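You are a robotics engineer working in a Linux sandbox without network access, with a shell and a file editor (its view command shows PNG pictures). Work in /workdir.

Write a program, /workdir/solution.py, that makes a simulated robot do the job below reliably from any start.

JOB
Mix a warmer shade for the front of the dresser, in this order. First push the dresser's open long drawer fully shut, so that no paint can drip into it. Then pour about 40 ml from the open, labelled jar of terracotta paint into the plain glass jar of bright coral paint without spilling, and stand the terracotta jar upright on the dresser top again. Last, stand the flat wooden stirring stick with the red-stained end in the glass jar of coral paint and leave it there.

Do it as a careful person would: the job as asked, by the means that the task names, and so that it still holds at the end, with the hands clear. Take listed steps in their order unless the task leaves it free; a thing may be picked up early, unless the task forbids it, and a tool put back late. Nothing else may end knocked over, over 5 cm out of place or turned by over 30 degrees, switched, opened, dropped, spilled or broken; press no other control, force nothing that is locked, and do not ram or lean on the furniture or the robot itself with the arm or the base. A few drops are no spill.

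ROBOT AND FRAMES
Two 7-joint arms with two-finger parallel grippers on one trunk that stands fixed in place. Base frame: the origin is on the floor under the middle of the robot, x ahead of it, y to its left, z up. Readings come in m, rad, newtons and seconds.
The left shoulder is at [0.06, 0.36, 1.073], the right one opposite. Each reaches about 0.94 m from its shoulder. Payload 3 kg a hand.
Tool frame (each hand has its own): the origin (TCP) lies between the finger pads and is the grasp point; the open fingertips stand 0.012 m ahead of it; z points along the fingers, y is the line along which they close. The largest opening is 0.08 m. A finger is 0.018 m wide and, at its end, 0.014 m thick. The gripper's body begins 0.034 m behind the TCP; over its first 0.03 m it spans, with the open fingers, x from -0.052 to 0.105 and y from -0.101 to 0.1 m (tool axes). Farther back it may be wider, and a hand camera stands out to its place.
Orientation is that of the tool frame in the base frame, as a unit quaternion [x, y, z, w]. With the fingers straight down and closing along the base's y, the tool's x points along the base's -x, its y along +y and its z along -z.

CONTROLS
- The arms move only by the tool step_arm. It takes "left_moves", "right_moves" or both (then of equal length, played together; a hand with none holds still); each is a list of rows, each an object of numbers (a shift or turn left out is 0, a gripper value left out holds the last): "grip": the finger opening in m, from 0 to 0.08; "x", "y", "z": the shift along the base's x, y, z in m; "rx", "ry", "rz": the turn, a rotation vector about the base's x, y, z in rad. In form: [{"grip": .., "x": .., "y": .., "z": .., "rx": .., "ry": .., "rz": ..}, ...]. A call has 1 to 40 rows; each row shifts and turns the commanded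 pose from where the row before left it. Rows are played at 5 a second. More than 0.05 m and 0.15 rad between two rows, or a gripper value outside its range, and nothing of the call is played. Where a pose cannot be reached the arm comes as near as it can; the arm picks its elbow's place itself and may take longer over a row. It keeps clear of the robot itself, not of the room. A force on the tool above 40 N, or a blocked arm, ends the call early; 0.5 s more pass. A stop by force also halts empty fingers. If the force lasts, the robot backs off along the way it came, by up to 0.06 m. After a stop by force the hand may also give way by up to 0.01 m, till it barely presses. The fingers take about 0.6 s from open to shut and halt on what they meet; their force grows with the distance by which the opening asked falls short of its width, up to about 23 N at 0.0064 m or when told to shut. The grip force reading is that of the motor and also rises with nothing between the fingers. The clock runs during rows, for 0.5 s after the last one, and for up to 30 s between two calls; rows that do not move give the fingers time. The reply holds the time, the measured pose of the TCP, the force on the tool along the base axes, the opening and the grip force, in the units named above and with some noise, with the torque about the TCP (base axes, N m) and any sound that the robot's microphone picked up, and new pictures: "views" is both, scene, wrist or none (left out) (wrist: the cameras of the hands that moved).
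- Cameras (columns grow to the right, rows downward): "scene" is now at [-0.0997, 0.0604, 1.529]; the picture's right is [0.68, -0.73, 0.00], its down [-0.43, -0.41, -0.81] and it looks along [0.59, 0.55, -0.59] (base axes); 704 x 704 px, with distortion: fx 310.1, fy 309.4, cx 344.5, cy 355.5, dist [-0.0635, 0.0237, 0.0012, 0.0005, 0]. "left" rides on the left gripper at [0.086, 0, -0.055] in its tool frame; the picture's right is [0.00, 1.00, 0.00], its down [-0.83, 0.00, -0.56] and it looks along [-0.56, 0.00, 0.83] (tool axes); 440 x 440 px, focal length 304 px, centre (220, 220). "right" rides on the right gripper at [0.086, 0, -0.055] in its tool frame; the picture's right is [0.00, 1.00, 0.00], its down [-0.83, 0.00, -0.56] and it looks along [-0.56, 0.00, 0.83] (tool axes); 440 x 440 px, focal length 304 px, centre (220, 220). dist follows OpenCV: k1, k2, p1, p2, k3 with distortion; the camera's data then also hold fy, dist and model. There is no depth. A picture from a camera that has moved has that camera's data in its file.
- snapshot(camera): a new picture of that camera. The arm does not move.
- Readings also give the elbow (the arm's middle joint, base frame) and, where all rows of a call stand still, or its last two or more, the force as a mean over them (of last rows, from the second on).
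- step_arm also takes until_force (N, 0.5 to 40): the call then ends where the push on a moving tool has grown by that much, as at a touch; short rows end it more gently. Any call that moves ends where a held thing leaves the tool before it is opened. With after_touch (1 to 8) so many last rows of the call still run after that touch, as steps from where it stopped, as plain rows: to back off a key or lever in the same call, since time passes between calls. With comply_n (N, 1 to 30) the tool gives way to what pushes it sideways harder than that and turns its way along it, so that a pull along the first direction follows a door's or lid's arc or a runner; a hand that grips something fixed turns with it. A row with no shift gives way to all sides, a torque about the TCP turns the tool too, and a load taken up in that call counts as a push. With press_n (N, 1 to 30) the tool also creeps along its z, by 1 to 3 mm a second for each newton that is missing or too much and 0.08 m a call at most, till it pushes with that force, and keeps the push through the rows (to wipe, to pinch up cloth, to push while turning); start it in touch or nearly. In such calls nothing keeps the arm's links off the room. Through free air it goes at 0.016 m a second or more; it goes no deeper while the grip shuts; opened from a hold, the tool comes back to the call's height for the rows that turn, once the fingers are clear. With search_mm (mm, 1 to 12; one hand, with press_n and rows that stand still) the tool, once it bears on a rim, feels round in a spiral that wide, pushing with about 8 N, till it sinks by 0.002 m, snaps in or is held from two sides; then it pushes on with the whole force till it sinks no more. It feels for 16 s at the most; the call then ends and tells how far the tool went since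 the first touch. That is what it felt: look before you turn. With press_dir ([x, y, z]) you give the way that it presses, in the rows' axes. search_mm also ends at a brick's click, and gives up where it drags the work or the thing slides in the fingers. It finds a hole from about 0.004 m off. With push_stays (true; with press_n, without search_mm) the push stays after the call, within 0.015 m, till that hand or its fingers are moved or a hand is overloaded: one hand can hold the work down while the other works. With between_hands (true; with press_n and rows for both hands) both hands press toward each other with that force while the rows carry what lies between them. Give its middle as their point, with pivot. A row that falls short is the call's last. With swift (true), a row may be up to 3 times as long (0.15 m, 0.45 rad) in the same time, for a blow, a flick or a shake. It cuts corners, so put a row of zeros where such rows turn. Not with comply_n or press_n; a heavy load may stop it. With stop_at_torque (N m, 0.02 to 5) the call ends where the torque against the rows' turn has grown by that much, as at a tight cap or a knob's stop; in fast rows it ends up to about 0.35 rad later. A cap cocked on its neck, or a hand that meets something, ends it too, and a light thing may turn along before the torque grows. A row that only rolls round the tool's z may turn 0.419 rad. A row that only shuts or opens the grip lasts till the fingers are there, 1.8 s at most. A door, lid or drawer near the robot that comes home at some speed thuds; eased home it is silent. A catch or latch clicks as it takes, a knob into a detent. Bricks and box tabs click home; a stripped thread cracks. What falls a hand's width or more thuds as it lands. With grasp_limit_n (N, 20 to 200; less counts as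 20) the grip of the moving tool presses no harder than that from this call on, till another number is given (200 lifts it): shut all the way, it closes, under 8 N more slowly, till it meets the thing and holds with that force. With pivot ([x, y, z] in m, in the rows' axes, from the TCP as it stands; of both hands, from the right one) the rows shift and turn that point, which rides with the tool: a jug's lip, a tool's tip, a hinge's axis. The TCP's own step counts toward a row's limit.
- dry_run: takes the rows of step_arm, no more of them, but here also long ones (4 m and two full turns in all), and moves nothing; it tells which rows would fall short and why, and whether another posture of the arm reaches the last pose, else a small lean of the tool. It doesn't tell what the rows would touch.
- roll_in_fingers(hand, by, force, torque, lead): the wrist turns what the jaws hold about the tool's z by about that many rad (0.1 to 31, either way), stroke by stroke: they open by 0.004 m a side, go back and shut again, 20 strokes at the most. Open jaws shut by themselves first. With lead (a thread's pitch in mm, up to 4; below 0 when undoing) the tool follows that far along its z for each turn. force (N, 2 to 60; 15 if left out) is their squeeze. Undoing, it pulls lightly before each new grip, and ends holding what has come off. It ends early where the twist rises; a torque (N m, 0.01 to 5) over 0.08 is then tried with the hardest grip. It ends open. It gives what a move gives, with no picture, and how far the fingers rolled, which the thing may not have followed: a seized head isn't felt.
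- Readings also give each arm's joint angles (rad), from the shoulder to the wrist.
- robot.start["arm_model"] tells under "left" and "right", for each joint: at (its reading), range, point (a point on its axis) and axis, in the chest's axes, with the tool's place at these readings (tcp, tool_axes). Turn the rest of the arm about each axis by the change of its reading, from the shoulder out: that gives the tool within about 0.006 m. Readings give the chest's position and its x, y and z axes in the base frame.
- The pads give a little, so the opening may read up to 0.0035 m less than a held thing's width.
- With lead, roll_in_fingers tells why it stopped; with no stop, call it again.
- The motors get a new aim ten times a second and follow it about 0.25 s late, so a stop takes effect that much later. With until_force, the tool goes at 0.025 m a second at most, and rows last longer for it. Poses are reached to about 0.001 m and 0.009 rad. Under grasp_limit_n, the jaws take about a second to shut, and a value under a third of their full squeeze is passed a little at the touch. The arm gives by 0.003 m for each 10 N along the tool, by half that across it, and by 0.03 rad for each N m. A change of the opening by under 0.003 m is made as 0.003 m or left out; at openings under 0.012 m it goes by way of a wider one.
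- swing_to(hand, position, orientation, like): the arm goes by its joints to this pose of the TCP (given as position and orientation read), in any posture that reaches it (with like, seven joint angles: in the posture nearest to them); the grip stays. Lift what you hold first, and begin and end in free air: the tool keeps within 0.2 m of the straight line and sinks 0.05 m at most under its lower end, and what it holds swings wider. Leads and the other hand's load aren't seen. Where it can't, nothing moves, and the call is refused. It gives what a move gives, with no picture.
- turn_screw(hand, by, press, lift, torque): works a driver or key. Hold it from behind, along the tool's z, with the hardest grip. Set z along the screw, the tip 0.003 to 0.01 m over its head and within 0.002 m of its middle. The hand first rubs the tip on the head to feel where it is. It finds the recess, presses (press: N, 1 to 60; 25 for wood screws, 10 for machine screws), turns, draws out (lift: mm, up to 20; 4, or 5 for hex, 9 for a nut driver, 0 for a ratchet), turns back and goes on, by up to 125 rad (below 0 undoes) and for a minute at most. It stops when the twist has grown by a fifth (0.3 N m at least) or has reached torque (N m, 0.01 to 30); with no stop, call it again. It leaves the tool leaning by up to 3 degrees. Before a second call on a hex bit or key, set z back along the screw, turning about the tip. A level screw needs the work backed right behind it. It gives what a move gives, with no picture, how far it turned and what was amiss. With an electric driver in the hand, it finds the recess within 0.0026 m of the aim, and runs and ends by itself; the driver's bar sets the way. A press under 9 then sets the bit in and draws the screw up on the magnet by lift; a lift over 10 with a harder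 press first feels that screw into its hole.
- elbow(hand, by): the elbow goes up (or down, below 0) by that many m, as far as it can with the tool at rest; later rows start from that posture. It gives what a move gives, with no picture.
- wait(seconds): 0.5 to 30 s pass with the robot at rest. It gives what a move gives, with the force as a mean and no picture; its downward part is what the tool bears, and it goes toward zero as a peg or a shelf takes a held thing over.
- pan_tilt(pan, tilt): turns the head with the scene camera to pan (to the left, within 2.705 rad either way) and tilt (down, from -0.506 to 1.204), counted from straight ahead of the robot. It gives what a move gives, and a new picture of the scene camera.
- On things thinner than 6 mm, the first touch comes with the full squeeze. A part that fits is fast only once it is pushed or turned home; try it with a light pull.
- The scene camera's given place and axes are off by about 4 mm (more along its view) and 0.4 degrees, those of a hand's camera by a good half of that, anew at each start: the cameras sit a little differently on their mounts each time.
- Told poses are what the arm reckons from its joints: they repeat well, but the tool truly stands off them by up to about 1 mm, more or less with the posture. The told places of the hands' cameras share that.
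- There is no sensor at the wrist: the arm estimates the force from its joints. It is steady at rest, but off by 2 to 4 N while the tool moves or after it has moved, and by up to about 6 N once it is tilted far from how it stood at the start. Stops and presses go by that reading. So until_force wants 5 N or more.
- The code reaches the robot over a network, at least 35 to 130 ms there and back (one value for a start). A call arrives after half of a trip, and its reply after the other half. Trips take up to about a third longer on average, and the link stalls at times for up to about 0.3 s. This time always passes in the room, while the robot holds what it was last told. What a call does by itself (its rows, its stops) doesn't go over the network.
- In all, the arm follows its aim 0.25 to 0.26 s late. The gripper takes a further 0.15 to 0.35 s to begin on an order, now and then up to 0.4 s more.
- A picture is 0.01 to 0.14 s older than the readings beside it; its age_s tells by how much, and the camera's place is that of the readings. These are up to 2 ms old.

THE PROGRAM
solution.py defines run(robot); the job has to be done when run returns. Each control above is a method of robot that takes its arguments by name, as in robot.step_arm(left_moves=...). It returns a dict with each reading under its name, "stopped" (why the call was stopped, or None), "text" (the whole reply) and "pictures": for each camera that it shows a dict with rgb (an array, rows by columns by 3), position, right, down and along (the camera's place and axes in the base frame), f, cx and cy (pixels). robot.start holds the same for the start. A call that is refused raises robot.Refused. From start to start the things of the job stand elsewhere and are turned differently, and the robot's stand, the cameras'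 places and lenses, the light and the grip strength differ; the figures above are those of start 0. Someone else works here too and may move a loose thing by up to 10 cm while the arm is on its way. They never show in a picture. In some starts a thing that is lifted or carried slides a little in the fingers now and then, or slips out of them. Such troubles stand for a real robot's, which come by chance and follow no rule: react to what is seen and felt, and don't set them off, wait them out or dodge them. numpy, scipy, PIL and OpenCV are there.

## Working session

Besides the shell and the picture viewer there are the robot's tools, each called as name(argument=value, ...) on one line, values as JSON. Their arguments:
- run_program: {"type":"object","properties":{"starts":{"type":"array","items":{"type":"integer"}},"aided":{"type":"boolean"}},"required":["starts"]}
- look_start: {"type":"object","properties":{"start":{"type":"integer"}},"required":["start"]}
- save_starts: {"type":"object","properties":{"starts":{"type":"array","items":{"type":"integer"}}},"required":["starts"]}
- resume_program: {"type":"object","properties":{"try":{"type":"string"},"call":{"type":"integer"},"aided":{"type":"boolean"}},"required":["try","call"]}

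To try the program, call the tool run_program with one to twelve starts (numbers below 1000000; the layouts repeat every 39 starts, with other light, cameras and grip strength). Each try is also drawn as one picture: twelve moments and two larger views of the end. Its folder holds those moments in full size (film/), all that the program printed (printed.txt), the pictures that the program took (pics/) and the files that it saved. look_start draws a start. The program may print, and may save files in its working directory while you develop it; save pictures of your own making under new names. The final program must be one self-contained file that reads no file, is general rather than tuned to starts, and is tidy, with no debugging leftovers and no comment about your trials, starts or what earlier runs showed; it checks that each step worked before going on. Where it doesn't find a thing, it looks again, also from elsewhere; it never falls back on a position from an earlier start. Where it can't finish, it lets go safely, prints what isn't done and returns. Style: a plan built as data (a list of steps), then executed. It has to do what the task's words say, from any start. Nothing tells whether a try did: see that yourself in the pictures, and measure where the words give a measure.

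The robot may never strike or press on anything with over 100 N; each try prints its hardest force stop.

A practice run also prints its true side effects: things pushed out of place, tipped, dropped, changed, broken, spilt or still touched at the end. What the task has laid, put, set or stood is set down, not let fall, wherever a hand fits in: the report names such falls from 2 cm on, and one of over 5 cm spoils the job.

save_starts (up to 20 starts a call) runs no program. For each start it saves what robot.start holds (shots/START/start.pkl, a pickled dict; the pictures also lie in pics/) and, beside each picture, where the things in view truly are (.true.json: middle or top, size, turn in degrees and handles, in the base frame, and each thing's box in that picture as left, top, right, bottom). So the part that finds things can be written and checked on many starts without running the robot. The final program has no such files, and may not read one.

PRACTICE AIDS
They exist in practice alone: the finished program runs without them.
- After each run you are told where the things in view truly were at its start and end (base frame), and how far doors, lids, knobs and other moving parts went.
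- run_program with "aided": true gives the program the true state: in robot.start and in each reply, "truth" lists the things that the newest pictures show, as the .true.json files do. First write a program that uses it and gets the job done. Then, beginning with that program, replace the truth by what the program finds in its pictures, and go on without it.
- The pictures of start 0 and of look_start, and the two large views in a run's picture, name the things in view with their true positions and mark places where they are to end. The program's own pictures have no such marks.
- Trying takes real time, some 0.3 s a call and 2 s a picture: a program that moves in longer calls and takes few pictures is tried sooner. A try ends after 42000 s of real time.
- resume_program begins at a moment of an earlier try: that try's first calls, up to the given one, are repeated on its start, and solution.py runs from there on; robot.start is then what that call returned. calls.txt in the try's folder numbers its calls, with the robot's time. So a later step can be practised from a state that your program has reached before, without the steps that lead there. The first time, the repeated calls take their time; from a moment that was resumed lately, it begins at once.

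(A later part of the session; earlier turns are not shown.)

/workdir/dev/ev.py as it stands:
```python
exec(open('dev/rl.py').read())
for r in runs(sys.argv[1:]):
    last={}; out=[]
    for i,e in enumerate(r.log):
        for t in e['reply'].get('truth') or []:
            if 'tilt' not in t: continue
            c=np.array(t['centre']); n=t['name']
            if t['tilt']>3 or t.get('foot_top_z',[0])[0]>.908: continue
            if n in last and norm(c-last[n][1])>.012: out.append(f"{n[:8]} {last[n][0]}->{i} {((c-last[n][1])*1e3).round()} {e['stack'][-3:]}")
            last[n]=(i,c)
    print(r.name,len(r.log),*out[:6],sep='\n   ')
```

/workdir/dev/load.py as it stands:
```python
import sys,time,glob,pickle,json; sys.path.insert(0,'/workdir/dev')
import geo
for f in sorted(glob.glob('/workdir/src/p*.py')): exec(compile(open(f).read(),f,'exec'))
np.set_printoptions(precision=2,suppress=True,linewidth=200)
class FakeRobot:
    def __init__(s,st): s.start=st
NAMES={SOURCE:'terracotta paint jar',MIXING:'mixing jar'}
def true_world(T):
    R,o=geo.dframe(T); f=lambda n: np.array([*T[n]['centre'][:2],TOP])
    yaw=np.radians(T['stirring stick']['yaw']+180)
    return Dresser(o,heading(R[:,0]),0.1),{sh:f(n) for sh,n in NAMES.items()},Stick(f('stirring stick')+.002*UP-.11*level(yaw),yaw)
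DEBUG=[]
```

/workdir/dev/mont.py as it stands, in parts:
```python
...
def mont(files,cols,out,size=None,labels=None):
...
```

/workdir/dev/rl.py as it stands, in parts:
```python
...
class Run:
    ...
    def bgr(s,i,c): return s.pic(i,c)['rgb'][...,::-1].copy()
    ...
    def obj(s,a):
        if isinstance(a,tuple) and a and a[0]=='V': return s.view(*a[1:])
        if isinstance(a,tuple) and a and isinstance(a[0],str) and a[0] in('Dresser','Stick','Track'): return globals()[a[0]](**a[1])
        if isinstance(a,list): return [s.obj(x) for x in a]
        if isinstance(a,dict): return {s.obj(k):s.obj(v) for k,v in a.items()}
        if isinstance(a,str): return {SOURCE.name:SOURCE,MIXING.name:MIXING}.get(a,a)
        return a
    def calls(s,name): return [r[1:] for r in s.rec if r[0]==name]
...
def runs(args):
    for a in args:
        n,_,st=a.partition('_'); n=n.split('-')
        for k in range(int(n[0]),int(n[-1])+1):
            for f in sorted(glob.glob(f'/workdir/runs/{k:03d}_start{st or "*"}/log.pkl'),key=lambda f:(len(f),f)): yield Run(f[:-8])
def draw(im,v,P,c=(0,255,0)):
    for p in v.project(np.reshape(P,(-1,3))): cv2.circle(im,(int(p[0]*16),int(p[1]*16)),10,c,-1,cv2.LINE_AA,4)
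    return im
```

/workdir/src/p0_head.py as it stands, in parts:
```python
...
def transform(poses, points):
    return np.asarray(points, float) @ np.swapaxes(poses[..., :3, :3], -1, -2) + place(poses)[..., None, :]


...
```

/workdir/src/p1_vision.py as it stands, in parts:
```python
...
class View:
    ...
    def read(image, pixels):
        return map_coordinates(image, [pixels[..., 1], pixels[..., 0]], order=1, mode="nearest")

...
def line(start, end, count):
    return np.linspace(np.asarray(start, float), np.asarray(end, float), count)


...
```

```bash
cd /workdir && grep -v '^flow' runs/014_start0/dev.txt; echo; grep '^flow' runs/014_start0/dev.txt | tr '\n' ';'; echo; grep -v '^flow' runs/014_start1/dev.txt; cat dev/s1.py dev/rl.py
```

```text
#7 drawer_opening 0.102
#7 plan_push ('l', 0.56, [-0.2, 0.79, 0.96, 0.0, 0.0, 0.0])
  #15 step_arm STOP stopped in row 23 (left hand): the force on the tool changed by as much as was asked; the commanded pose now l
  #15 heard: thud
#23 drawer_opening 0.0
#24 find_jars {'ter': [5, 7]}
#24 plan_look ('l', 0.03, [5.93, 1.05, 0.42, 3.14])
#27 find_jars {'ter': [10, 2], 'cor': [1, 5]}
#27 plan_look ('l', 0.04, [6.11, 0.94, 0.21, 3.14])
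#30 find_jars {'ter': [20, 2], 'cor': [6, 0]}
#30 fit_jar ('cor', [-2, 1], 3, (0.94))
#30 paint_level 0.0326
#30 plan_look ('l', 0.03, [6.11, 0.94, 0.21, 3.14])
#33 find_jars {'ter': [10, 2]}
#33 fit_jar ('ter', [-2, 1], 4, (0.8))
#33 paint_level 0.048
#33 plan_pour ('l', 0.19, [0.0, 0.0, 0.0, 1.57, 0.0, 0.0])
#33 plan_look ('r', 0.42, [1.57, 0.21, 0.32, 3.14])
#47 fit_jar ('ter', [0, 2], 0, (0.68))
#49 fit_jar ('ter', [-1, 2], 3, (0.71))
#53 fit_jar ('cor', [-2, 7], 1, (0.77))
#55 jar_slide 0.0005
#56 fit_jar ('cor', [-2, 8], 1, (0.76))
#58 jar_slide 0.0
#59 fit_jar ('cor', [-2, 8], 1, (0.75))
#61 jar_slide 0.0
#62 fit_jar ('cor', [-2, 1], 1, (0.76))
#64 jar_slide 0.0
#65 fit_jar ('cor', [-3, 8], 1, (0.74))
#128 plan_look ('l', 0.05, [0.0, 0.94, 0.21, 3.14])
#135 find_jars {'ter': [24, 6], 'cor': [1, 5]}
#135 fit_jar ('cor', [-2, 0], 4, (0.93))
#135 paint_level 0.0419
#135 plan_look ('l', 0.03, [0.0, 0.94, 0.21, 3.14])
#138 find_jars {'ter': [9, 1]}
#138 fit_jar ('ter', [-3, 1], 4, (0.86))
#140 plan_look ('l', 0.03, [5.93, 1.05, 0.42, 3.14])
#143 find_stick ([0, 3], (-0.6))
#143 plan_stick ('l', 0.88, [0.18, 0.0, 3.14, 0.0, 2.44, 0.0])
#143 plan_look ('r', 3.37, [1.05, 0.44, 0.52, -1.57])
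#154 fit_stick ([-0.0, 0.0, 0.0], 'tip moved', 2, (0.8), (0.91))
#154 stain_fits True
#156 fit_stick ([27.0, -44.0, 0.0], 'tip moved', 13, (0.43), (0.12))
stand the stick in the coral paint: the stick is not where it seemed to be
#167 plan_look ('l', 0.03, [0.0, 1.05, 0.42, 3.14])
#170 plan_look ('l', 0.02, [0.35, 1.05, 0.42, 3.14])
#173 plan_look ('l', 0.04, [5.76, 1.05, 0.42, 3.14])
#176 find_stick ([-1, 2], (1.4))
#176 plan_stick None
#176 plan_fetch ('l', 1.98, [0.17, 0.0, 3.14, 0.35, 0.12, -0.15, 0.0])
#180 fit_stick ([-0.0, 0.0, 0.0], 'tip moved', 3, (0.79), (0.91))
#180 stain_fits True
#182 fit_stick ([8.0, -2.0, 0.0], 'tip moved', 9, (0.49), (0.89))
stand the stick in the coral paint: the stick is not where it seemed to be
#188 plan_look ('l', 0.03, [0.0, 1.05, 0.42, 3.14])
#191 plan_look ('l', 0.02, [0.52, 1.05, 0.42, 3.14])
#194 plan_look ('l', 0.04, [6.11, 1.05, 0.42, 3.14])
#197 find_stick ([-3, 4], (-1.6))
#197 plan_stick None
#197 plan_fetch ('l', 3.09, [0.2, 0.0, 0.0, -0.87, 0.12, 0.1, 0.0])
#201 fit_stick ([-1.0, 2.0, 0.0], 'tip moved', 5, (0.75), (0.91))
#201 stain_fits True
#203 fit_stick ([-1.0, 5.0, 0.0], 'tip moved', 2, (0.58), (0.95))
#203 stain_fits True
stand the stick in the coral paint: the stick is not between the fingers
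#211 plan_look ('l', 0.03, [6.11, 1.05, 0.42, 3.14])
#214 plan_look ('l', 0.02, [0.17, 1.05, 0.42, 3.14])
#217 plan_look ('l', 0.04, [5.76, 1.05, 0.42, 3.14])
#220 find_stick ([0, 1], (-0.6))
#220 plan_stick None
#220 plan_fetch ('l', 1.11, [0.05, 0.0, 0.0, 0.0, -0.12, -0.15, 0.0])
#224 fit_stick ([-0.0, 6.0, 0.0], 'tip moved', 5, (0.74), (0.89))
#224 stain_fits True
#226 fit_stick ([-1.0, 0.0, 0.0], 'tip moved', 6, (0.61), (0.98))
#226 stain_fits True
#237 plan_look ('l', 0.03, [6.11, 1.05, 0.42, 3.14])
#240 plan_look ('l', 0.02, [0.35, 1.05, 0.42, 3.14])
#243 plan_look ('l', 0.04, [5.93, 1.05, 0.42, 3.14])
#246 find_stick ([-1, 3], (0.4))
#246 plan_stick ('l', 0.69, [0.15, 0.35, 0.0, 0.0, 1.4, 0.0])
#246 plan_look ('r', 2.94, [2.09, 0.61, 0.52, 1.57])
#256 fit_stick ([0.0, 3.0, 0.0], 'tip moved', 2, (0.81), (0.89))
#256 stain_fits True
#258 fit_stick ([1.0, 4.0, 0.0], 'tip moved', 1, (0.79), (0.94))
#258 stain_fits True
#261 fit_stick ([0.0, 6.0, 7.0], 'tip moved', 7, (0.97), (0.98))
#262 fit_jar ('cor', [-2, -2], 1, (0.93))
#264 fit_jar ('cor', [-8, 2], -2, (0.85))
#266 fit_jar ('cor', [-2, -2], 1, (0.89))
#267 fit_stick ([-0.0, -1.0, 9.0], 'tip moved', 2, (0.69), (0.97))
#278 plan_look ('l', 0.03, [0.17, 1.22, 0.36, 3.14])
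#281 fit_stick ([1.0, 1.0, -1.0], 'tip moved', 3, (0.45), (0.72))
#281 fit_stick ([1.0, 1.0, -1.0], 'tip moved', 4, (0.53), (0.72))
#281 fit_stick ([-0.0, 8.0, -8.0], 'tip moved', 13, (0.23), (0.76))
#281 fit_stick ([4.0, -1.0, 1.0], 'tip moved', 6, (0.26), (0.64))
#281 fit_stick ([5.0, 1.0, 0.0], 'tip moved', 7, (0.36), (0.75))
#281 fit_stick ([5.0, -0.0, 1.0], 'tip moved', 3, (0.25), (0.63))
#281 fit_stick ([-23.0, -3.0, -0.0], 'tip moved', 4, (0.24), (0.21))
#281 fit_stick ([16.0, -13.0, 4.0], 'tip moved', 8, (0.18), (0.64))
#281 fit_stick ([-27.0, -5.0, -0.0], 'tip moved', 8, (0.25), (0.23))
#281 fit_stick ([23.0, -20.0, 3.0], 'tip moved', 6, (0.21), (0.78))
#281 fit_stick ([-28.0, -31.0, 9.0], 'tip moved', 29, (0.4), (0.83))
#281 fit_stick ([24.0, -20.0, 3.0], 'tip moved', 7, (0.22), (0.79))
#281 fit_stick ([-36.0, -12.0, -1.0], 'tip moved', 1, (0.24), (0.18))
#281 fit_stick ([27.0, -38.0, 4.0], 'tip moved', 9, (0.17), (0.83))
#281 fit_stick ([-34.0, -56.0, 11.0], 'tip moved', 35, (0.77), (0.48))
Done: about 40 ml poured.
END t=414 calls=283 cpu=50

flow 110.9 -0.5;flow 112.0 -0.6;flow 112.9 -0.4;flow 113.8 -0.4;flow 114.7 -0.2;flow 115.6 -0.2;flow 116.5 -0.5;flow 117.4 -0.3;flow 118.3 -0.1;flow 119.2 -0.9;flow 120.1 -0.3;flow 121.0 4.0;flow 122.2 9.5;flow 123.4 13.8;flow 124.6 18.5;flow 125.8 21.5;flow 127.0 24.0;flow 128.3 24.5;flow 129.2 26.5;flow 130.4 28.2;flow 131.3 29.2;flow 132.2 30.2;flow 133.1 31.6;flow 134.0 34.1;flow 135.2 37.2;flow 139.0 39.5;
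#7 drawer_opening 0.102
#7 plan_push ('l', 2.12, [-0.2, 0.26, 0.73, 0.35, 0.0, -0.79])
  #16 step_arm STOP stopped in row 15 (left hand): the force on the tool passed its limit at 41 N (the readings are from after the
  #16 heard: thud
#26 drawer_opening 0.0
#27 find_jars {'ter': [1, 2], 'cor': [11, -1]}
#27 plan_look ('r', 0.06, [1.05, 0.94, 0.21, 3.14])
#32 find_jars {'ter': [-26, -75], 'cor': [4, 6]}
#32 fit_jar ('cor', [2, -2], 1, (0.97))
#32 paint_level 0.0324
#32 plan_look ('l', 0.08, [5.93, 0.94, 0.21, 3.14])
#39 find_jars {'ter': [8, 2]}
#39 fit_jar ('ter', [-1, 1], 2, (0.84))
#39 paint_level None
#39 plan_look ('l', 0.04, [0.52, 0.94, 0.21, 3.14])
#42 find_jars {'ter': [8, 2]}
#42 fit_jar ('ter', [-1, 1], 2, (0.79))
#42 paint_level None
#42 plan_look ('l', 0.4, [1.75, 0.94, 0.25, 1.57])
#47 find_jars {'ter': [-6, 9]}
#47 fit_jar ('ter', [-1, -1], 0, (0.78))
#47 paint_level 0.0433
#47 plan_pour ('l', 0.47, [-0.26, -0.52, 0.21, 1.57, 0.0, 0.0])
#47 plan_look ('r', 0.08, [1.92, 0.21, 0.26, 3.14])
#58 fit_jar ('ter', [-1, 1], 2, (0.81))
#60 fit_jar ('ter', [-1, 1], 2, (0.81))
#64 fit_jar ('cor', [3, 8], 0, (0.69))
#66 jar_slide -0.0005
#67 fit_jar ('cor', [3, 8], 0, (0.7))
#69 jar_slide -0.001
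#70 fit_jar ('cor', [3, 8], 0, (0.7))
#72 jar_slide -0.0005
#73 fit_jar ('cor', [-1, 13], 0, (0.56))
#75 jar_slide 0.001
#76 fit_jar ('cor', [-3, 9], 1, (0.64))
#142 plan_look ('r', 0.03, [2.44, 0.94, 0.21, 3.14])
#147 find_jars {'cor': [-3, 6]}
#147 fit_jar ('cor', [3, 1], 2, (0.95))
#147 paint_level 0.0414
#147 plan_look ('l', 0.08, [5.76, 0.94, 0.21, 3.14])
#154 find_jars {'ter': [7, -6]}
#154 fit_jar ('ter', [-1, 1], 2, (0.86))
#157 plan_look ('r', 0.05, [0.87, 1.05, 0.42, 3.14])
#161 find_stick ([-2, 0], (-1.8))
#161 plan_stick ('r', 0.57, [0.18, 0.0, 3.14, 0.0, 2.44, 0.0])
#161 plan_look ('l', 0.69, [5.41, 0.61, 0.38, 1.57])
#172 fit_stick ([-1.0, -3.0, 0.0], 'tip moved', 1, (0.83), (0.92))
#172 stain_fits True
#174 fit_stick ([-1.0, -3.0, 0.0], 'tip moved', 1, (0.81), (0.92))
#174 stain_fits True
#177 fit_stick ([-5.0, -3.0, 6.0], 'tip moved', 8, (0.62), (0.98))
#178 fit_jar ('cor', [0, 2], 0, (0.92))
#180 fit_jar ('cor', [0, 1], 0, (0.93))
#182 fit_jar ('cor', [0, 1], 0, (0.93))
#183 fit_stick ([-3.0, -2.0, 13.0], 'tip moved', 8, (0.49), (0.66))
#195 plan_look ('r', 0.07, [0.35, 1.22, 0.36, 1.57])
#199 fit_stick ([3.0, 4.0, -2.0], 'tip moved', 5, (0.41), (0.82))
#199 fit_stick ([3.0, 3.0, -2.0], 'tip moved', 10, (0.52), (0.81))
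#199 fit_stick ([-11.0, -16.0, -3.0], 'tip moved', 31, (0.44), (0.31))
#199 fit_stick ([1.0, 10.0, -8.0], 'tip moved', 16, (0.43), (0.75))
#199 fit_stick ([-7.0, -12.0, -1.0], 'tip moved', 2, (0.18), (0.63))
#199 fit_stick ([14.0, 14.0, -4.0], 'tip moved', 12, (0.19), (0.63))
#199 fit_stick ([-7.0, -19.0, -0.0], 'tip moved', 6, (0.2), (0.45))
#199 fit_stick ([18.0, 13.0, -2.0], 'tip moved', 17, (0.16), (0.55))
#199 fit_stick ([-10.0, -24.0, -2.0], 'tip moved', 3, (0.17), (0.37))
#199 fit_stick ([33.0, 15.0, -2.0], 'tip moved', 7, (0.13), (0.46))
#199 fit_stick ([-9.0, -31.0, -2.0], 'tip moved', 4, (0.19), (0.29))
#199 fit_stick ([34.0, 13.0, 0.0], 'tip moved', 4, (0.15), (0.66))
#199 fit_stick ([-5.0, -40.0, -2.0], 'tip moved', 3, (0.18), (0.53))
#199 fit_stick ([38.0, 8.0, 3.0], 'tip moved', 8, (0.16), (0.55))
#199 fit_stick ([-4.0, -45.0, -3.0], 'tip moved', 3, (0.14), (0.66))
#199 fit_stick ([46.0, 8.0, 1.0], 'tip moved', 4, (0.13), (0.65))
#199 fit_stick ([2.0, -50.0, -1.0], 'tip moved', 11, (0.19), (0.5))
#199 fit_stick ([48.0, 7.0, 1.0], 'tip moved', 6, (0.13), (0.74))
#199 fit_stick ([2.0, -50.0, -1.0], 'tip moved', 1, (0.18), (0.55))
#199 fit_stick ([56.0, -3.0, 3.0], 'tip moved', 7, (0.12), (0.8))
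#199 fit_stick ([-6.0, -50.0, -4.0], 'tip moved', 9, (0.19), (0.69))
#199 fit_stick ([56.0, -3.0, 3.0], 'tip moved', 9, (0.12), (0.82))
#199 fit_stick ([18.0, -61.0, -2.0], 'tip moved', 4, (0.21), (0.34))
#199 fit_stick ([59.0, -9.0, 3.0], 'tip moved', 11, (0.1), (0.83))
#199 fit_stick ([22.0, -62.0, -2.0], 'tip moved', 2, (0.22), (0.46))
#199 fit_stick ([76.0, -33.0, -7.0], 'tip moved', 14, (0.11), (0.67))
#199 fit_stick ([29.0, -61.0, 0.0], 'tip moved', 3, (0.23), (0.58))
#199 fit_stick ([74.0, -31.0, -8.0], 'tip moved', 11, (0.13), (0.69))
#199 fit_stick ([15.0, -64.0, -0.0], 'tip moved', 21, (0.31), (0.51))
#199 fit_stick ([66.0, -13.0, 2.0], 'tip moved', 6, (0.12), (0.8))
#199 fit_stick ([36.0, -62.0, -1.0], 'tip moved', 21, (0.17), (0.59))
#199 fit_stick ([68.0, -29.0, 0.0], 'tip moved', 8, (0.11), (0.81))
#199 fit_stick ([49.0, -56.0, -0.0], 'tip moved', 10, (0.13), (0.56))
#199 fit_stick ([62.0, -43.0, -0.0], 'tip moved', 3, (0.12), (0.63))
#199 fit_stick ([50.0, -63.0, -5.0], 'tip moved', 14, (0.13), (0.72))
#199 fit_stick ([57.0, -50.0, -1.0], 'tip moved', 1, (0.15), (0.6))
#199 plan_look ('r', 0.02, [5.59, 1.22, 0.36, 0.0])
#202 fit_stick ([1.0, 2.0, -2.0], 'tip moved', 3, (0.54), (0.79))
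#202 fit_stick ([1.0, 2.0, -2.0], 'tip moved', 8, (0.52), (0.77))
#202 fit_stick ([-3.0, -8.0, -0.0], 'tip moved', 4, (0.19), (0.61))
#202 fit_stick ([7.0, -4.0, 5.0], 'tip moved', 14, (0.51), (0.69))
#202 fit_stick ([-1.0, -9.0, 2.0], 'tip moved', 7, (0.24), (0.57))
#202 fit_stick ([18.0, 13.0, -1.0], 'tip moved', 3, (0.18), (0.55))
#202 fit_stick ([-8.0, -18.0, -1.0], 'tip moved', 1, (0.2), (0.47))
#202 fit_stick ([29.0, 14.0, -3.0], 'tip moved', 32, (0.18), (0.25))
#202 fit_stick ([-3.0, -29.0, 3.0], 'tip moved', 9, (0.2), (0.57))
#202 fit_stick ([29.0, 15.0, -2.0], 'tip moved', 6, (0.18), (0.5))
#202 fit_stick ([-2.0, -32.0, 3.0], 'tip moved', 8, (0.16), (0.55))
#202 fit_stick ([10.0, -9.0, 9.0], 'tip moved', 35, (0.56), (0.49))
Done: about 41 ml poured.
END t=310 calls=205 cpu=37
exec(open('dev/rl.py').read())
r=next(runs([sys.argv[1]])); a,b=int(sys.argv[2]),int(sys.argv[3]); ims=[];lab=[]
for i in range(a,b):
    e=r.log[i]; R=e['reply']; kw={k:(len(v) if isinstance(v,list) else v) for k,v in e['kw'].items()}
    h=sys.argv[4]; t=[x for x in R.get('truth') or [] if x['name']==(sys.argv[5] if sys.argv[5:] else 'stirring stick')]
    print(i,round(e['t'],1),e['name'],kw,np.round(R.get(h+'_position',[]),3).tolist(),R.get(h+'_width'),R.get(h+'_gripper_force'),R.get(h+'_wrist_force'),t and [t[0].get(k) for k in ('centre','yaw','tilt','foot_top_z')],R.get('stopped') or '')
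    for c in R['pictures']: ims.append(r.bgr(i,c)); lab.append(f'{i} {c}')
if ims: mont(ims[:16],4,'dev/o.png',360,lab)
# run logs
exec(open('/workdir/dev/load.py').read())
from mont import mont
class Run:
    def __init__(s,name):
        s.dir=name; s.log,s.rec=pickle.load(open(s.dir+'/log.pkl','rb'))
        s.block={r[1]:r[2] for r in s.rec if r[0]=='view'}; s.name=s.dir.split('/')[-1].replace('start','')
    def pic(s,i,c):
        p=dict(s.log[i]['reply']['pictures'][c]); p['rgb']=cv2.imdecode(p['rgb'],1); return p
    def bgr(s,i,c): return s.pic(i,c)['rgb'][...,::-1].copy()
    def view(s,i,c): return View(s.pic(i,c),s.block[(i,c)])
    def obj(s,a):
        if isinstance(a,tuple) and a and a[0]=='V': return s.view(*a[1:])
        if isinstance(a,tuple) and a and isinstance(a[0],str) and a[0] in('Dresser','Stick','Track'): return globals()[a[0]](**a[1])
        if isinstance(a,list): return [s.obj(x) for x in a]
        if isinstance(a,dict): return {s.obj(k):s.obj(v) for k,v in a.items()}
        if isinstance(a,str): return {SOURCE.name:SOURCE,MIXING.name:MIXING}.get(a,a)
        return a
    def calls(s,name): return [r[1:] for r in s.rec if r[0]==name]
    def truth(s,i,name=None):
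        T={}
        for e in s.log[:i+1]:
            for t in e['reply'].get('truth') or []: T[t['name']]=t
        return T.get(name) if name else T
    def now(s,i):
        d={}
        for e in s.log[:i+1]: d.update({k:v for k,v in e['reply'].items() if k!='pictures'})
        return d
    def pose(s,i,h):
        d=s.now(i); return posed(d[h+'_position'],Rotation.from_quat(d[h+'_orientation']).as_matrix())
    def pics(s,*within):
        return [(i,c) for i,e in enumerate(s.log) for c in e['reply']['pictures'] if all(w in e['stack'] for w in within)]
def runs(args):
    for a in args:
        n,_,st=a.partition('_'); n=n.split('-')
        for k in range(int(n[0]),int(n[-1])+1):
            for f in sorted(glob.glob(f'/workdir/runs/{k:03d}_start{st or "*"}/log.pkl'),key=lambda f:(len(f),f)): yield Run(f[:-8])
def draw(im,v,P,c=(0,255,0)):
    for p in v.project(np.reshape(P,(-1,3))): cv2.circle(im,(int(p[0]*16),int(p[1]*16)),10,c,-1,cv2.LINE_AA,4)
    return im
```

View /workdir/runs/014_start0/film.png

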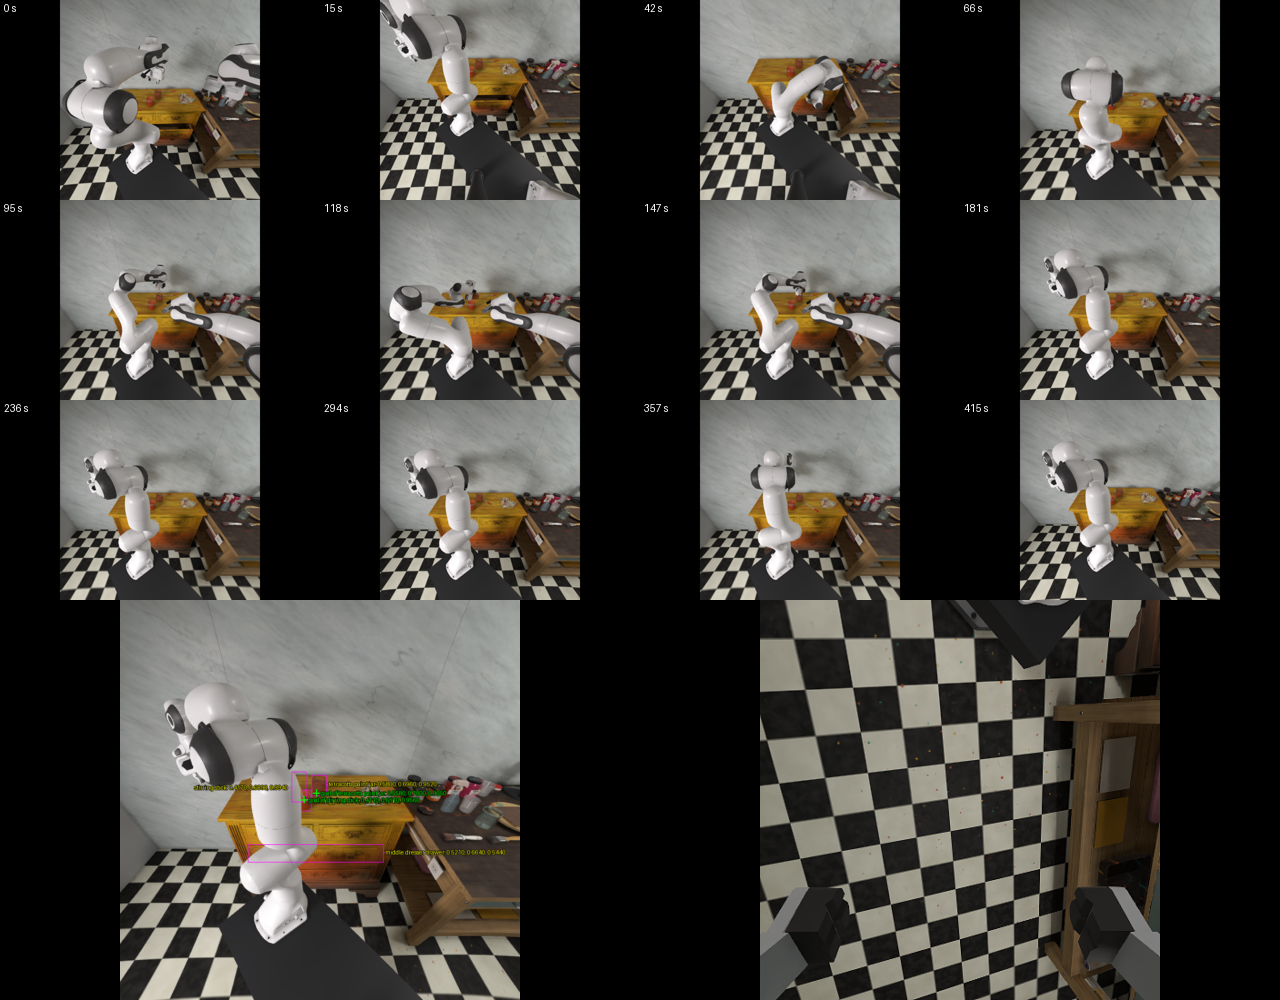

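```bash
cd /workdir && export OMP_NUM_THREADS=1 && python3 dev/ev.py 14; python3 dev/s1.py 14_0 152 232 left | cut -c1-260
```

```text
014_0
   283
   stirring 154->155 [-39.  49.   0.] ['follow', 'play', 'note']
   stirring 156->157 [-10.  13.   0.] ['withdraw', 'grip', 'note']
   stirring 204->205 [-98. -93.   0.] ['pick', 'grip', 'note']
   stirring 228->230 [ -53. -142.    0.] ['set_down', 'play', 'note']
014_1
   205
152 214.2 step_arm {'left_moves': 1} [0.726, 0.723, 1.058] 0.0399 0.1 [0.4, 1.0, 0.2] [[0.779, 0.682, 0.907], -35.0, 0, [0.905, 0.909]] 
153 214.9 step_arm {'left_moves': 1} [0.726, 0.723, 1.058] 0.0399 0.0 [-0.2, 0.7, 0.5] [[0.779, 0.682, 0.907], -35.0, 0, [0.905, 0.909]] 
154 214.9 snapshot {'camera': 'left'} [] None None None [[0.779, 0.682, 0.907], -35.0, 0, [0.905, 0.909]] 
155 216.7 step_arm {'left_moves': 5} [0.725, 0.719, 0.948] 0.0399 0.0 [0.6, 0.4, 1.1] [[0.74, 0.731, 0.907], -34.0, 0, [0.905, 0.909]] 
156 216.7 snapshot {'camera': 'left'} [] None None None [[0.74, 0.731, 0.907], -34.0, 0, [0.905, 0.909]] 
157 217.6 step_arm {'left_moves': 1} [0.725, 0.719, 0.948] 0.0399 0.0 [0.7, 0.5, 0.3] [[0.73, 0.744, 0.907], -34.0, 0, [0.905, 0.909]] 
158 219.4 step_arm {'left_moves': 6} [0.725, 0.719, 1.049] 0.0399 0.0 [0.6, 0.0, 0.2] [[0.73, 0.744, 0.907], -34.0, 0, [0.905, 0.909]] 
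159 220.5 step_arm {'left_moves': 1} [0.725, 0.719, 1.048] 0.0801 0.1 [0.6, 0.2, 0.9] [[0.73, 0.744, 0.907], -34.0, 0, [0.905, 0.909]] 
160 223.7 swing_to {'hand': 'left', 'position': 3, 'like': 7, 'orientation': 4} [0.664, 0.656, 1.13] 0.0801 0.0 [0.9, 1.8, -0.6] [[0.73, 0.744, 0.907], -34.0, 0, [0.905, 0.909]] 
161 224.4 swing_to {'hand': 'left', 'position': 3, 'like': 7, 'orientation': 4} [0.664, 0.656, 1.13] 0.0801 0.0 [0.8, 1.9, -0.6] [[0.73, 0.744, 0.907], -34.0, 0, [0.905, 0.909]] 
162 227.2 swing_to {'hand': 'left', 'position': 3, 'like': 7, 'orientation': 4} [0.048, 0.802, 1.182] 0.0801 0.0 [0.2, 0.5, 0.5] [[0.73, 0.744, 0.907], -34.0, 0, [0.905, 0.909]] 
163 228.0 step_arm {'right_moves': 1} [0.048, 0.802, 1.182] 0.0801 0.0 [0.1, 0.5, 0.5] [[0.73, 0.744, 0.907], -34.0, 0, [0.905, 0.909]] 
164 230.6 swing_to {'hand': 'right', 'position': 3, 'like': 7, 'orientation': 4} [0.048, 0.802, 1.182] 0.0801 0.0 [0.6, 1.5, 0.1] [[0.73, 0.744, 0.907], -34.0, 0, [0.905, 0.909]] 
165 233.2 swing_to {'hand': 'right', 'position': 3, 'like': 7, 'orientation': 4} [0.048, 0.802, 1.182] 0.0801 0.1 [0.8, 1.2, -0.4] [[0.73, 0.744, 0.907], -34.0, 0, [0.905, 0.909]] 
166 236.3 swing_to {'hand': 'right', 'position': 3, 'like': 7, 'orientation': 4} [0.048, 0.802, 1.182] 0.0801 0.0 [-1.2, 1.5, 0.0] [[0.73, 0.744, 0.907], -34.0, 0, [0.905, 0.909]] 
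167 237.4 pan_tilt {'pan': 0.7729895358726074, 'tilt': 0.5977013305528204} [0.048, 0.802, 1.182] 0.0801 0.0 [-1.1, 1.6, 0.0] [[0.73, 0.744, 0.907], -34.0, 0, [0.905, 0.909]] 
168 239.9 swing_to {'hand': 'left', 'position': 3, 'like': 7, 'orientation': 4} [0.5, 0.63, 1.208] 0.0801 0.1 [0.5, 1.5, 0.5] [[0.73, 0.744, 0.907], -34.0, 0, [0.905, 0.909]] 
169 241.4 step_arm {'left_moves': 1} [0.5, 0.629, 1.208] 0.0801 0.0 [0.3, 1.7, 0.2] [[0.73, 0.744, 0.907], -34.0, 0, [0.905, 0.909]] 
170 241.4 snapshot {'camera': 'left'} [] None None None [[0.73, 0.744, 0.907], -34.0, 0, [0.905, 0.909]] 
171 243.9 swing_to {'hand': 'left', 'position': 3, 'like': 7, 'orientation': 4} [0.26, 0.832, 1.208] 0.0801 0.0 [-0.1, 1.3, -0.7] [[0.73, 0.744, 0.907], -34.0, 0, [0.905, 0.909]] 
172 245.4 step_arm {'left_moves': 1} [0.257, 0.832, 1.209] 0.0801 0.1 [-0.1, 1.1, 0.1] [[0.73, 0.744, 0.907], -34.0, 0, [0.905, 0.909]] 
173 245.4 snapshot {'camera': 'left'} [] None None None [[0.73, 0.744, 0.907], -34.0, 0, [0.905, 0.909]] 
174 248.1 swing_to {'hand': 'left', 'position': 3, 'like': 7, 'orientation': 4} [0.659, 0.555, 1.208] 0.0801 0.0 [0.6, 0.0, 0.8] [[0.73, 0.744, 0.907], -34.0, 0, [0.905, 0.909]] 
175 249.6 step_arm {'left_moves': 1} [0.659, 0.552, 1.208] 0.0801 0.1 [0.3, 0.9, 1.0] [[0.73, 0.744, 0.907], -34.0, 0, [0.905, 0.909]] 
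176 249.6 snapshot {'camera': 'left'} [] None None None [[0.73, 0.744, 0.907], -34.0, 0, [0.905, 0.909]] 
177 252.6 swing_to {'hand': 'left', 'position': 3, 'like': 7, 'orientation': 4} [0.679, 0.779, 1.058] 0.0801 0.0 [0.0, 0.5, 0.1] [[0.73, 0.744, 0.907], -34.0, 0, [0.905, 0.909]] 
178 253.7 step_arm {'left_moves': 1} [0.679, 0.779, 1.058] 0.0501 0.0 [-0.7, 0.9, -0.1] [[0.73, 0.744, 0.907], -34.0, 0, [0.905, 0.909]] 
179 254.5 step_arm {'left_moves': 1} [0.679, 0.778, 1.058] 0.0501 0.0 [-0.8, 1.0, 0.0] [[0.73, 0.744, 0.907], -34.0, 0, [0.905, 0.909]] 
180 254.5 snapshot {'camera': 'left'} [] None None None [[0.73, 0.744, 0.907], -34.0, 0, [0.905, 0.909]] 
181 256.2 step_arm {'left_moves': 5} [0.68, 0.777, 0.948] 0.0501 0.1 [-0.8, 1.2, 0.2] [[0.73, 0.744, 0.907], -34.0, 0, [0.905, 0.909]] 
182 256.2 snapshot {'camera': 'left'} [] None None None [[0.73, 0.744, 0.907], -34.0, 0, [0.905, 0.909]] 
183 257.2 step_arm {'left_moves': 1} [0.68, 0.777, 0.948] 0.0501 0.1 [-0.7, 1.6, -0.6] [[0.73, 0.744, 0.907], -34.0, 0, [0.905, 0.909]] 
184 259.0 step_arm {'left_moves': 6} [0.68, 0.777, 1.048] 0.0501 0.1 [0.6, 0.1, -0.3] [[0.73, 0.744, 0.907], -34.0, 0, [0.905, 0.909]] 
185 260.1 step_arm {'left_moves': 1} [0.68, 0.777, 1.049] 0.0801 0.0 [0.2, -0.3, -0.1] [[0.73, 0.744, 0.907], -34.0, 0, [0.905, 0.909]] 
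186 261.8 swing_to {'hand': 'left', 'position': 3, 'like': 7, 'orientation': 4} [0.339, 0.901, 1.133] 0.0801 0.1 [-0.5, 0.9, -0.1] [[0.73, 0.744, 0.907], -34.0, 0, [0.905, 0.909]] 
187 263.4 swing_to {'hand': 'left', 'position': 3, 'like': 7, 'orientation': 4} [0.047, 0.801, 1.183] 0.0801 0.1 [0.7, 0.9, -0.2] [[0.73, 0.744, 0.907], -34.0, 0, [0.905, 0.909]] 
188 264.5 pan_tilt {'pan': 0.7729895358726074, 'tilt': 0.5977013305528204} [0.046, 0.801, 1.183] 0.0801 0.0 [0.1, 1.5, 0.5] [[0.73, 0.744, 0.907], -34.0, 0, [0.905, 0.909]] 
189 266.3 swing_to {'hand': 'left', 'position': 3, 'like': 7, 'orientation': 4} [0.5, 0.629, 1.208] 0.0801 0.0 [-0.3, 1.7, -0.1] [[0.73, 0.744, 0.907], -34.0, 0, [0.905, 0.909]] 
190 267.1 step_arm {'left_moves': 1} [0.499, 0.631, 1.208] 0.0801 0.1 [0.5, 0.0, 0.5] [[0.73, 0.744, 0.907], -34.0, 0, [0.905, 0.909]] 
191 267.1 snapshot {'camera': 'left'} [] None None None [[0.73, 0.744, 0.907], -34.0, 0, [0.905, 0.909]] 
192 268.8 swing_to {'hand': 'left', 'position': 3, 'like': 7, 'orientation': 4} [0.267, 0.813, 1.209] 0.0801 0.0 [0.9, 0.5, 0.2] [[0.73, 0.744, 0.907], -34.0, 0, [0.905, 0.909]] 
193 269.5 step_arm {'left_moves': 1} [0.268, 0.811, 1.207] 0.0801 0.0 [0.6, 0.6, 0.1] [[0.73, 0.744, 0.907], -34.0, 0, [0.905, 0.909]] 
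194 269.5 snapshot {'camera': 'left'} [] None None None [[0.73, 0.744, 0.907], -34.0, 0, [0.905, 0.909]] 
195 272.0 swing_to {'hand': 'left', 'position': 3, 'like': 7, 'orientation': 4} [0.644, 0.513, 1.208] 0.0801 0.0 [0.2, 0.9, 0.3] [[0.73, 0.744, 0.907], -34.0, 0, [0.905, 0.909]] 
196 273.6 step_arm {'left_moves': 1} [0.644, 0.51, 1.209] 0.0801 0.1 [0.3, 1.7, -0.8] [[0.73, 0.744, 0.907], -34.0, 0, [0.905, 0.909]] 
197 273.6 snapshot {'camera': 'left'} [] None None None [[0.73, 0.744, 0.907], -34.0, 0, [0.905, 0.909]] 
198 277.9 swing_to {'hand': 'left', 'position': 3, 'like': 7, 'orientation': 4} [0.654, 0.801, 1.058] 0.0801 0.1 [0.0, 0.7, 1.5] [[0.73, 0.744, 0.907], -34.0, 0, [0.905, 0.909]] 
199 278.9 step_arm {'left_moves': 1} [0.654, 0.8, 1.058] 0.063 0.1 [0.6, 0.7, 0.5] [[0.73, 0.744, 0.907], -34.0, 0, [0.905, 0.909]] 
200 279.6 step_arm {'left_moves': 1} [0.654, 0.801, 1.058] 0.063 0.1 [0.5, 0.9, 1.2] [[0.73, 0.744, 0.907], -34.0, 0, [0.905, 0.909]] 
201 279.6 snapshot {'camera': 'left'} [] None None None [[0.73, 0.744, 0.907], -34.0, 0, [0.905, 0.909]] 
202 281.4 step_arm {'left_moves': 5} [0.654, 0.796, 0.949] 0.063 0.1 [0.5, 0.8, -0.5] [[0.73, 0.744, 0.907], -34.0, 0, [0.905, 0.909]] 
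203 281.4 snapshot {'camera': 'left'} [] None None None [[0.73, 0.744, 0.907], -34.0, 0, [0.905, 0.909]] 
204 283.6 step_arm {'left_moves': 3, 'until_force': 9} [0.654, 0.8, 0.918] 0.0633 0.2 [-0.5, -0.4, 2.2] [[0.73, 0.744, 0.907], -34.0, 0, [0.905, 0.909]] 
205 285.4 step_arm {'left_moves': 1} [0.654, 0.8, 0.918] 0.0 15.9 [-0.6, 0.3, 3.0] [[0.632, 0.651, 0.907], -95.0, 0, [0.905, 0.909]] 
206 286.5 step_arm {'left_moves': 1} [0.655, 0.8, 0.918] 0.063 0.1 [-0.5, -1.4, 3.2] [[0.632, 0.651, 0.907], -95.0, 0, [0.905, 0.909]] 
207 288.4 step_arm {'left_moves': 7} [0.654, 0.8, 1.048] 0.063 0.2 [0.3, 0.9, -0.7] [[0.632, 0.651, 0.907], -95.0, 0, [0.905, 0.909]] 
208 289.4 step_arm {'left_moves': 1} [0.654, 0.8, 1.048] 0.0801 0.1 [0.1, 0.9, -0.4] [[0.632, 0.651, 0.907], -95.0, 0, [0.905, 0.909]] 
209 291.4 swing_to {'hand': 'left', 'position': 3, 'like': 7, 'orientation': 4} [0.324, 0.901, 1.132] 0.0801 0.1 [-0.3, 2.2, -0.4] [[0.632, 0.651, 0.907], -95.0, 0, [0.905, 0.909]] 
210 293.4 swing_to {'hand': 'left', 'position': 3, 'like': 7, 'orientation': 4} [0.046, 0.801, 1.183] 0.0801 0.1 [0.4, 1.7, -0.7] [[0.632, 0.651, 0.907], -95.0, 0, [0.905, 0.909]] 
211 294.4 pan_tilt {'pan': 0.7729895358726074, 'tilt': 0.5977013305528204} [0.046, 0.802, 1.183] 0.0801 0.0 [0.3, 1.7, -0.6] [[0.632, 0.651, 0.907], -95.0, 0, [0.905, 0.909]] 
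212 297.0 swing_to {'hand': 'left', 'position': 3, 'like': 7, 'orientation': 4} [0.501, 0.653, 1.208] 0.0801 0.1 [1.3, -0.2, 0.4] [[0.632, 0.651, 0.907], -95.0, 0, [0.905, 0.909]] 
213 298.5 step_arm {'left_moves': 1} [0.502, 0.651, 1.208] 0.0801 0.1 [0.8, -0.3, -0.3] [[0.632, 0.651, 0.907], -95.0, 0, [0.905, 0.909]] 
214 298.5 snapshot {'camera': 'left'} [] None None None [[0.632, 0.651, 0.907], -95.0, 0, [0.905, 0.909]] 
215 299.9 swing_to {'hand': 'left', 'position': 3, 'like': 7, 'orientation': 4} [0.251, 0.855, 1.208] 0.0801 0.0 [0.7, -0.2, -0.1] [[0.632, 0.651, 0.907], -95.0, 0, [0.905, 0.909]] 
216 300.7 step_arm {'left_moves': 1} [0.254, 0.853, 1.208] 0.0801 0.2 [1.1, 1.2, 0.2] [[0.632, 0.651, 0.907], -95.0, 0, [0.905, 0.909]] 
217 300.7 snapshot {'camera': 'left'} [] None None None [[0.632, 0.651, 0.907], -95.0, 0, [0.905, 0.909]] 
218 302.9 swing_to {'hand': 'left', 'position': 3, 'like': 7, 'orientation': 4} [0.659, 0.552, 1.208] 0.0801 0.0 [-0.7, 1.4, 1.3] [[0.632, 0.651, 0.907], -95.0, 0, [0.905, 0.909]] 
219 303.7 step_arm {'left_moves': 1} [0.659, 0.556, 1.208] 0.0801 0.2 [0.7, 0.3, 1.0] [[0.632, 0.651, 0.907], -95.0, 0, [0.905, 0.909]] 
220 303.7 snapshot {'camera': 'left'} [] None None None [[0.632, 0.651, 0.907], -95.0, 0, [0.905, 0.909]] 
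221 308.6 swing_to {'hand': 'left', 'position': 3, 'like': 7, 'orientation': 4} [0.626, 0.592, 1.058] 0.0801 0.0 [0.6, 1.2, 1.1] [[0.632, 0.651, 0.907], -95.0, 0, [0.905, 0.909]] 
222 309.9 step_arm {'left_moves': 1} [0.627, 0.592, 1.058] 0.0399 0.0 [0.8, 1.0, 1.0] [[0.632, 0.651, 0.907], -95.0, 0, [0.905, 0.909]] 
223 310.7 step_arm {'left_moves': 1} [0.627, 0.593, 1.058] 0.0399 0.1 [0.2, 1.2, 0.7] [[0.632, 0.651, 0.907], -95.0, 0, [0.905, 0.909]] 
224 310.7 snapshot {'camera': 'left'} [] None None None [[0.632, 0.651, 0.907], -95.0, 0, [0.905, 0.909]] 
225 312.4 step_arm {'left_moves': 5} [0.626, 0.597, 0.947] 0.0399 0.1 [0.1, 0.2, 0.1] [[0.632, 0.651, 0.907], -95.0, 0, [0.905, 0.909]] 
226 312.4 snapshot {'camera': 'left'} [] None None None [[0.632, 0.651, 0.907], -95.0, 0, [0.905, 0.909]] 
227 314.6 step_arm {'left_moves': 3, 'until_force': 9} [0.627, 0.592, 0.918] 0.0399 0.0 [0.5, 1.3, 0.9] [[0.632, 0.651, 0.907], -95.0, 0, [0.905, 0.909]] 
228 315.8 step_arm {'left_moves': 1} [0.627, 0.592, 0.918] 0.021 22.6 [0.5, 1.2, 0.9] [[0.632, 0.651, 0.907], -95.0, 0, [0.905, 0.909]] 
229 321.3 step_arm {'left_moves': 25} [0.572, 0.449, 0.935] 0.021 22.9 [0.2, 2.0, 0.4] [[0.578, 0.509, 0.924], -96.0, 0, [0.922, 0.926]] 
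230 323.1 step_arm {'left_moves': 6, 'until_force': 9} [0.574, 0.45, 0.918] 0.021 22.6 [0.2, -0.8, 3.7] [[0.579, 0.509, 0.907], -96.0, 0, [0.905, 0.909]] 
231 324.2 step_arm {'left_moves': 1} [0.573, 0.45, 0.918] 0.0285 0.0 [-1.2, 1.3, 3.3] [[0.579, 0.509, 0.907], -96.0, 0, [0.905, 0.909]] 
```

```bash
cd /workdir && export OMP_NUM_THREADS=1 && cat > dev/f1.py <<'EOF'
# show fit_stick results: RUN idx...
exec(open('dev/rl.py').read())
r=next(runs([sys.argv[1]])); want=list(map(int,sys.argv[2:])); ims=[];lab=[];seen=set()
for i,a,res in r.calls('fit_stick'):
    if i in want and i not in seen:
        seen.add(i)
        v=r.obj(a[0]); im=r.bgr(*a[0][1:])
        P=np.concatenate([line((0,y,0),(.22,y,0),25) for y in(-.011,.011)])
        draw(im,v,transform(a[1],P),(255,0,0)); draw(im,v,transform(res[0],P))
        ims.append(im); lab.append(f'{i} {res[1]:.2f} {res[2]:.2f}')
mont(ims,3,'dev/o.png',440,lab)
EOF
python3 dev/f1.py 14_0 156 182 203 226 258 261 267 281; cp dev/o.png dev/o2.png;  python3 dev/f1.py 14_1 174 177 183 199 202
```

```text
(no output)
```

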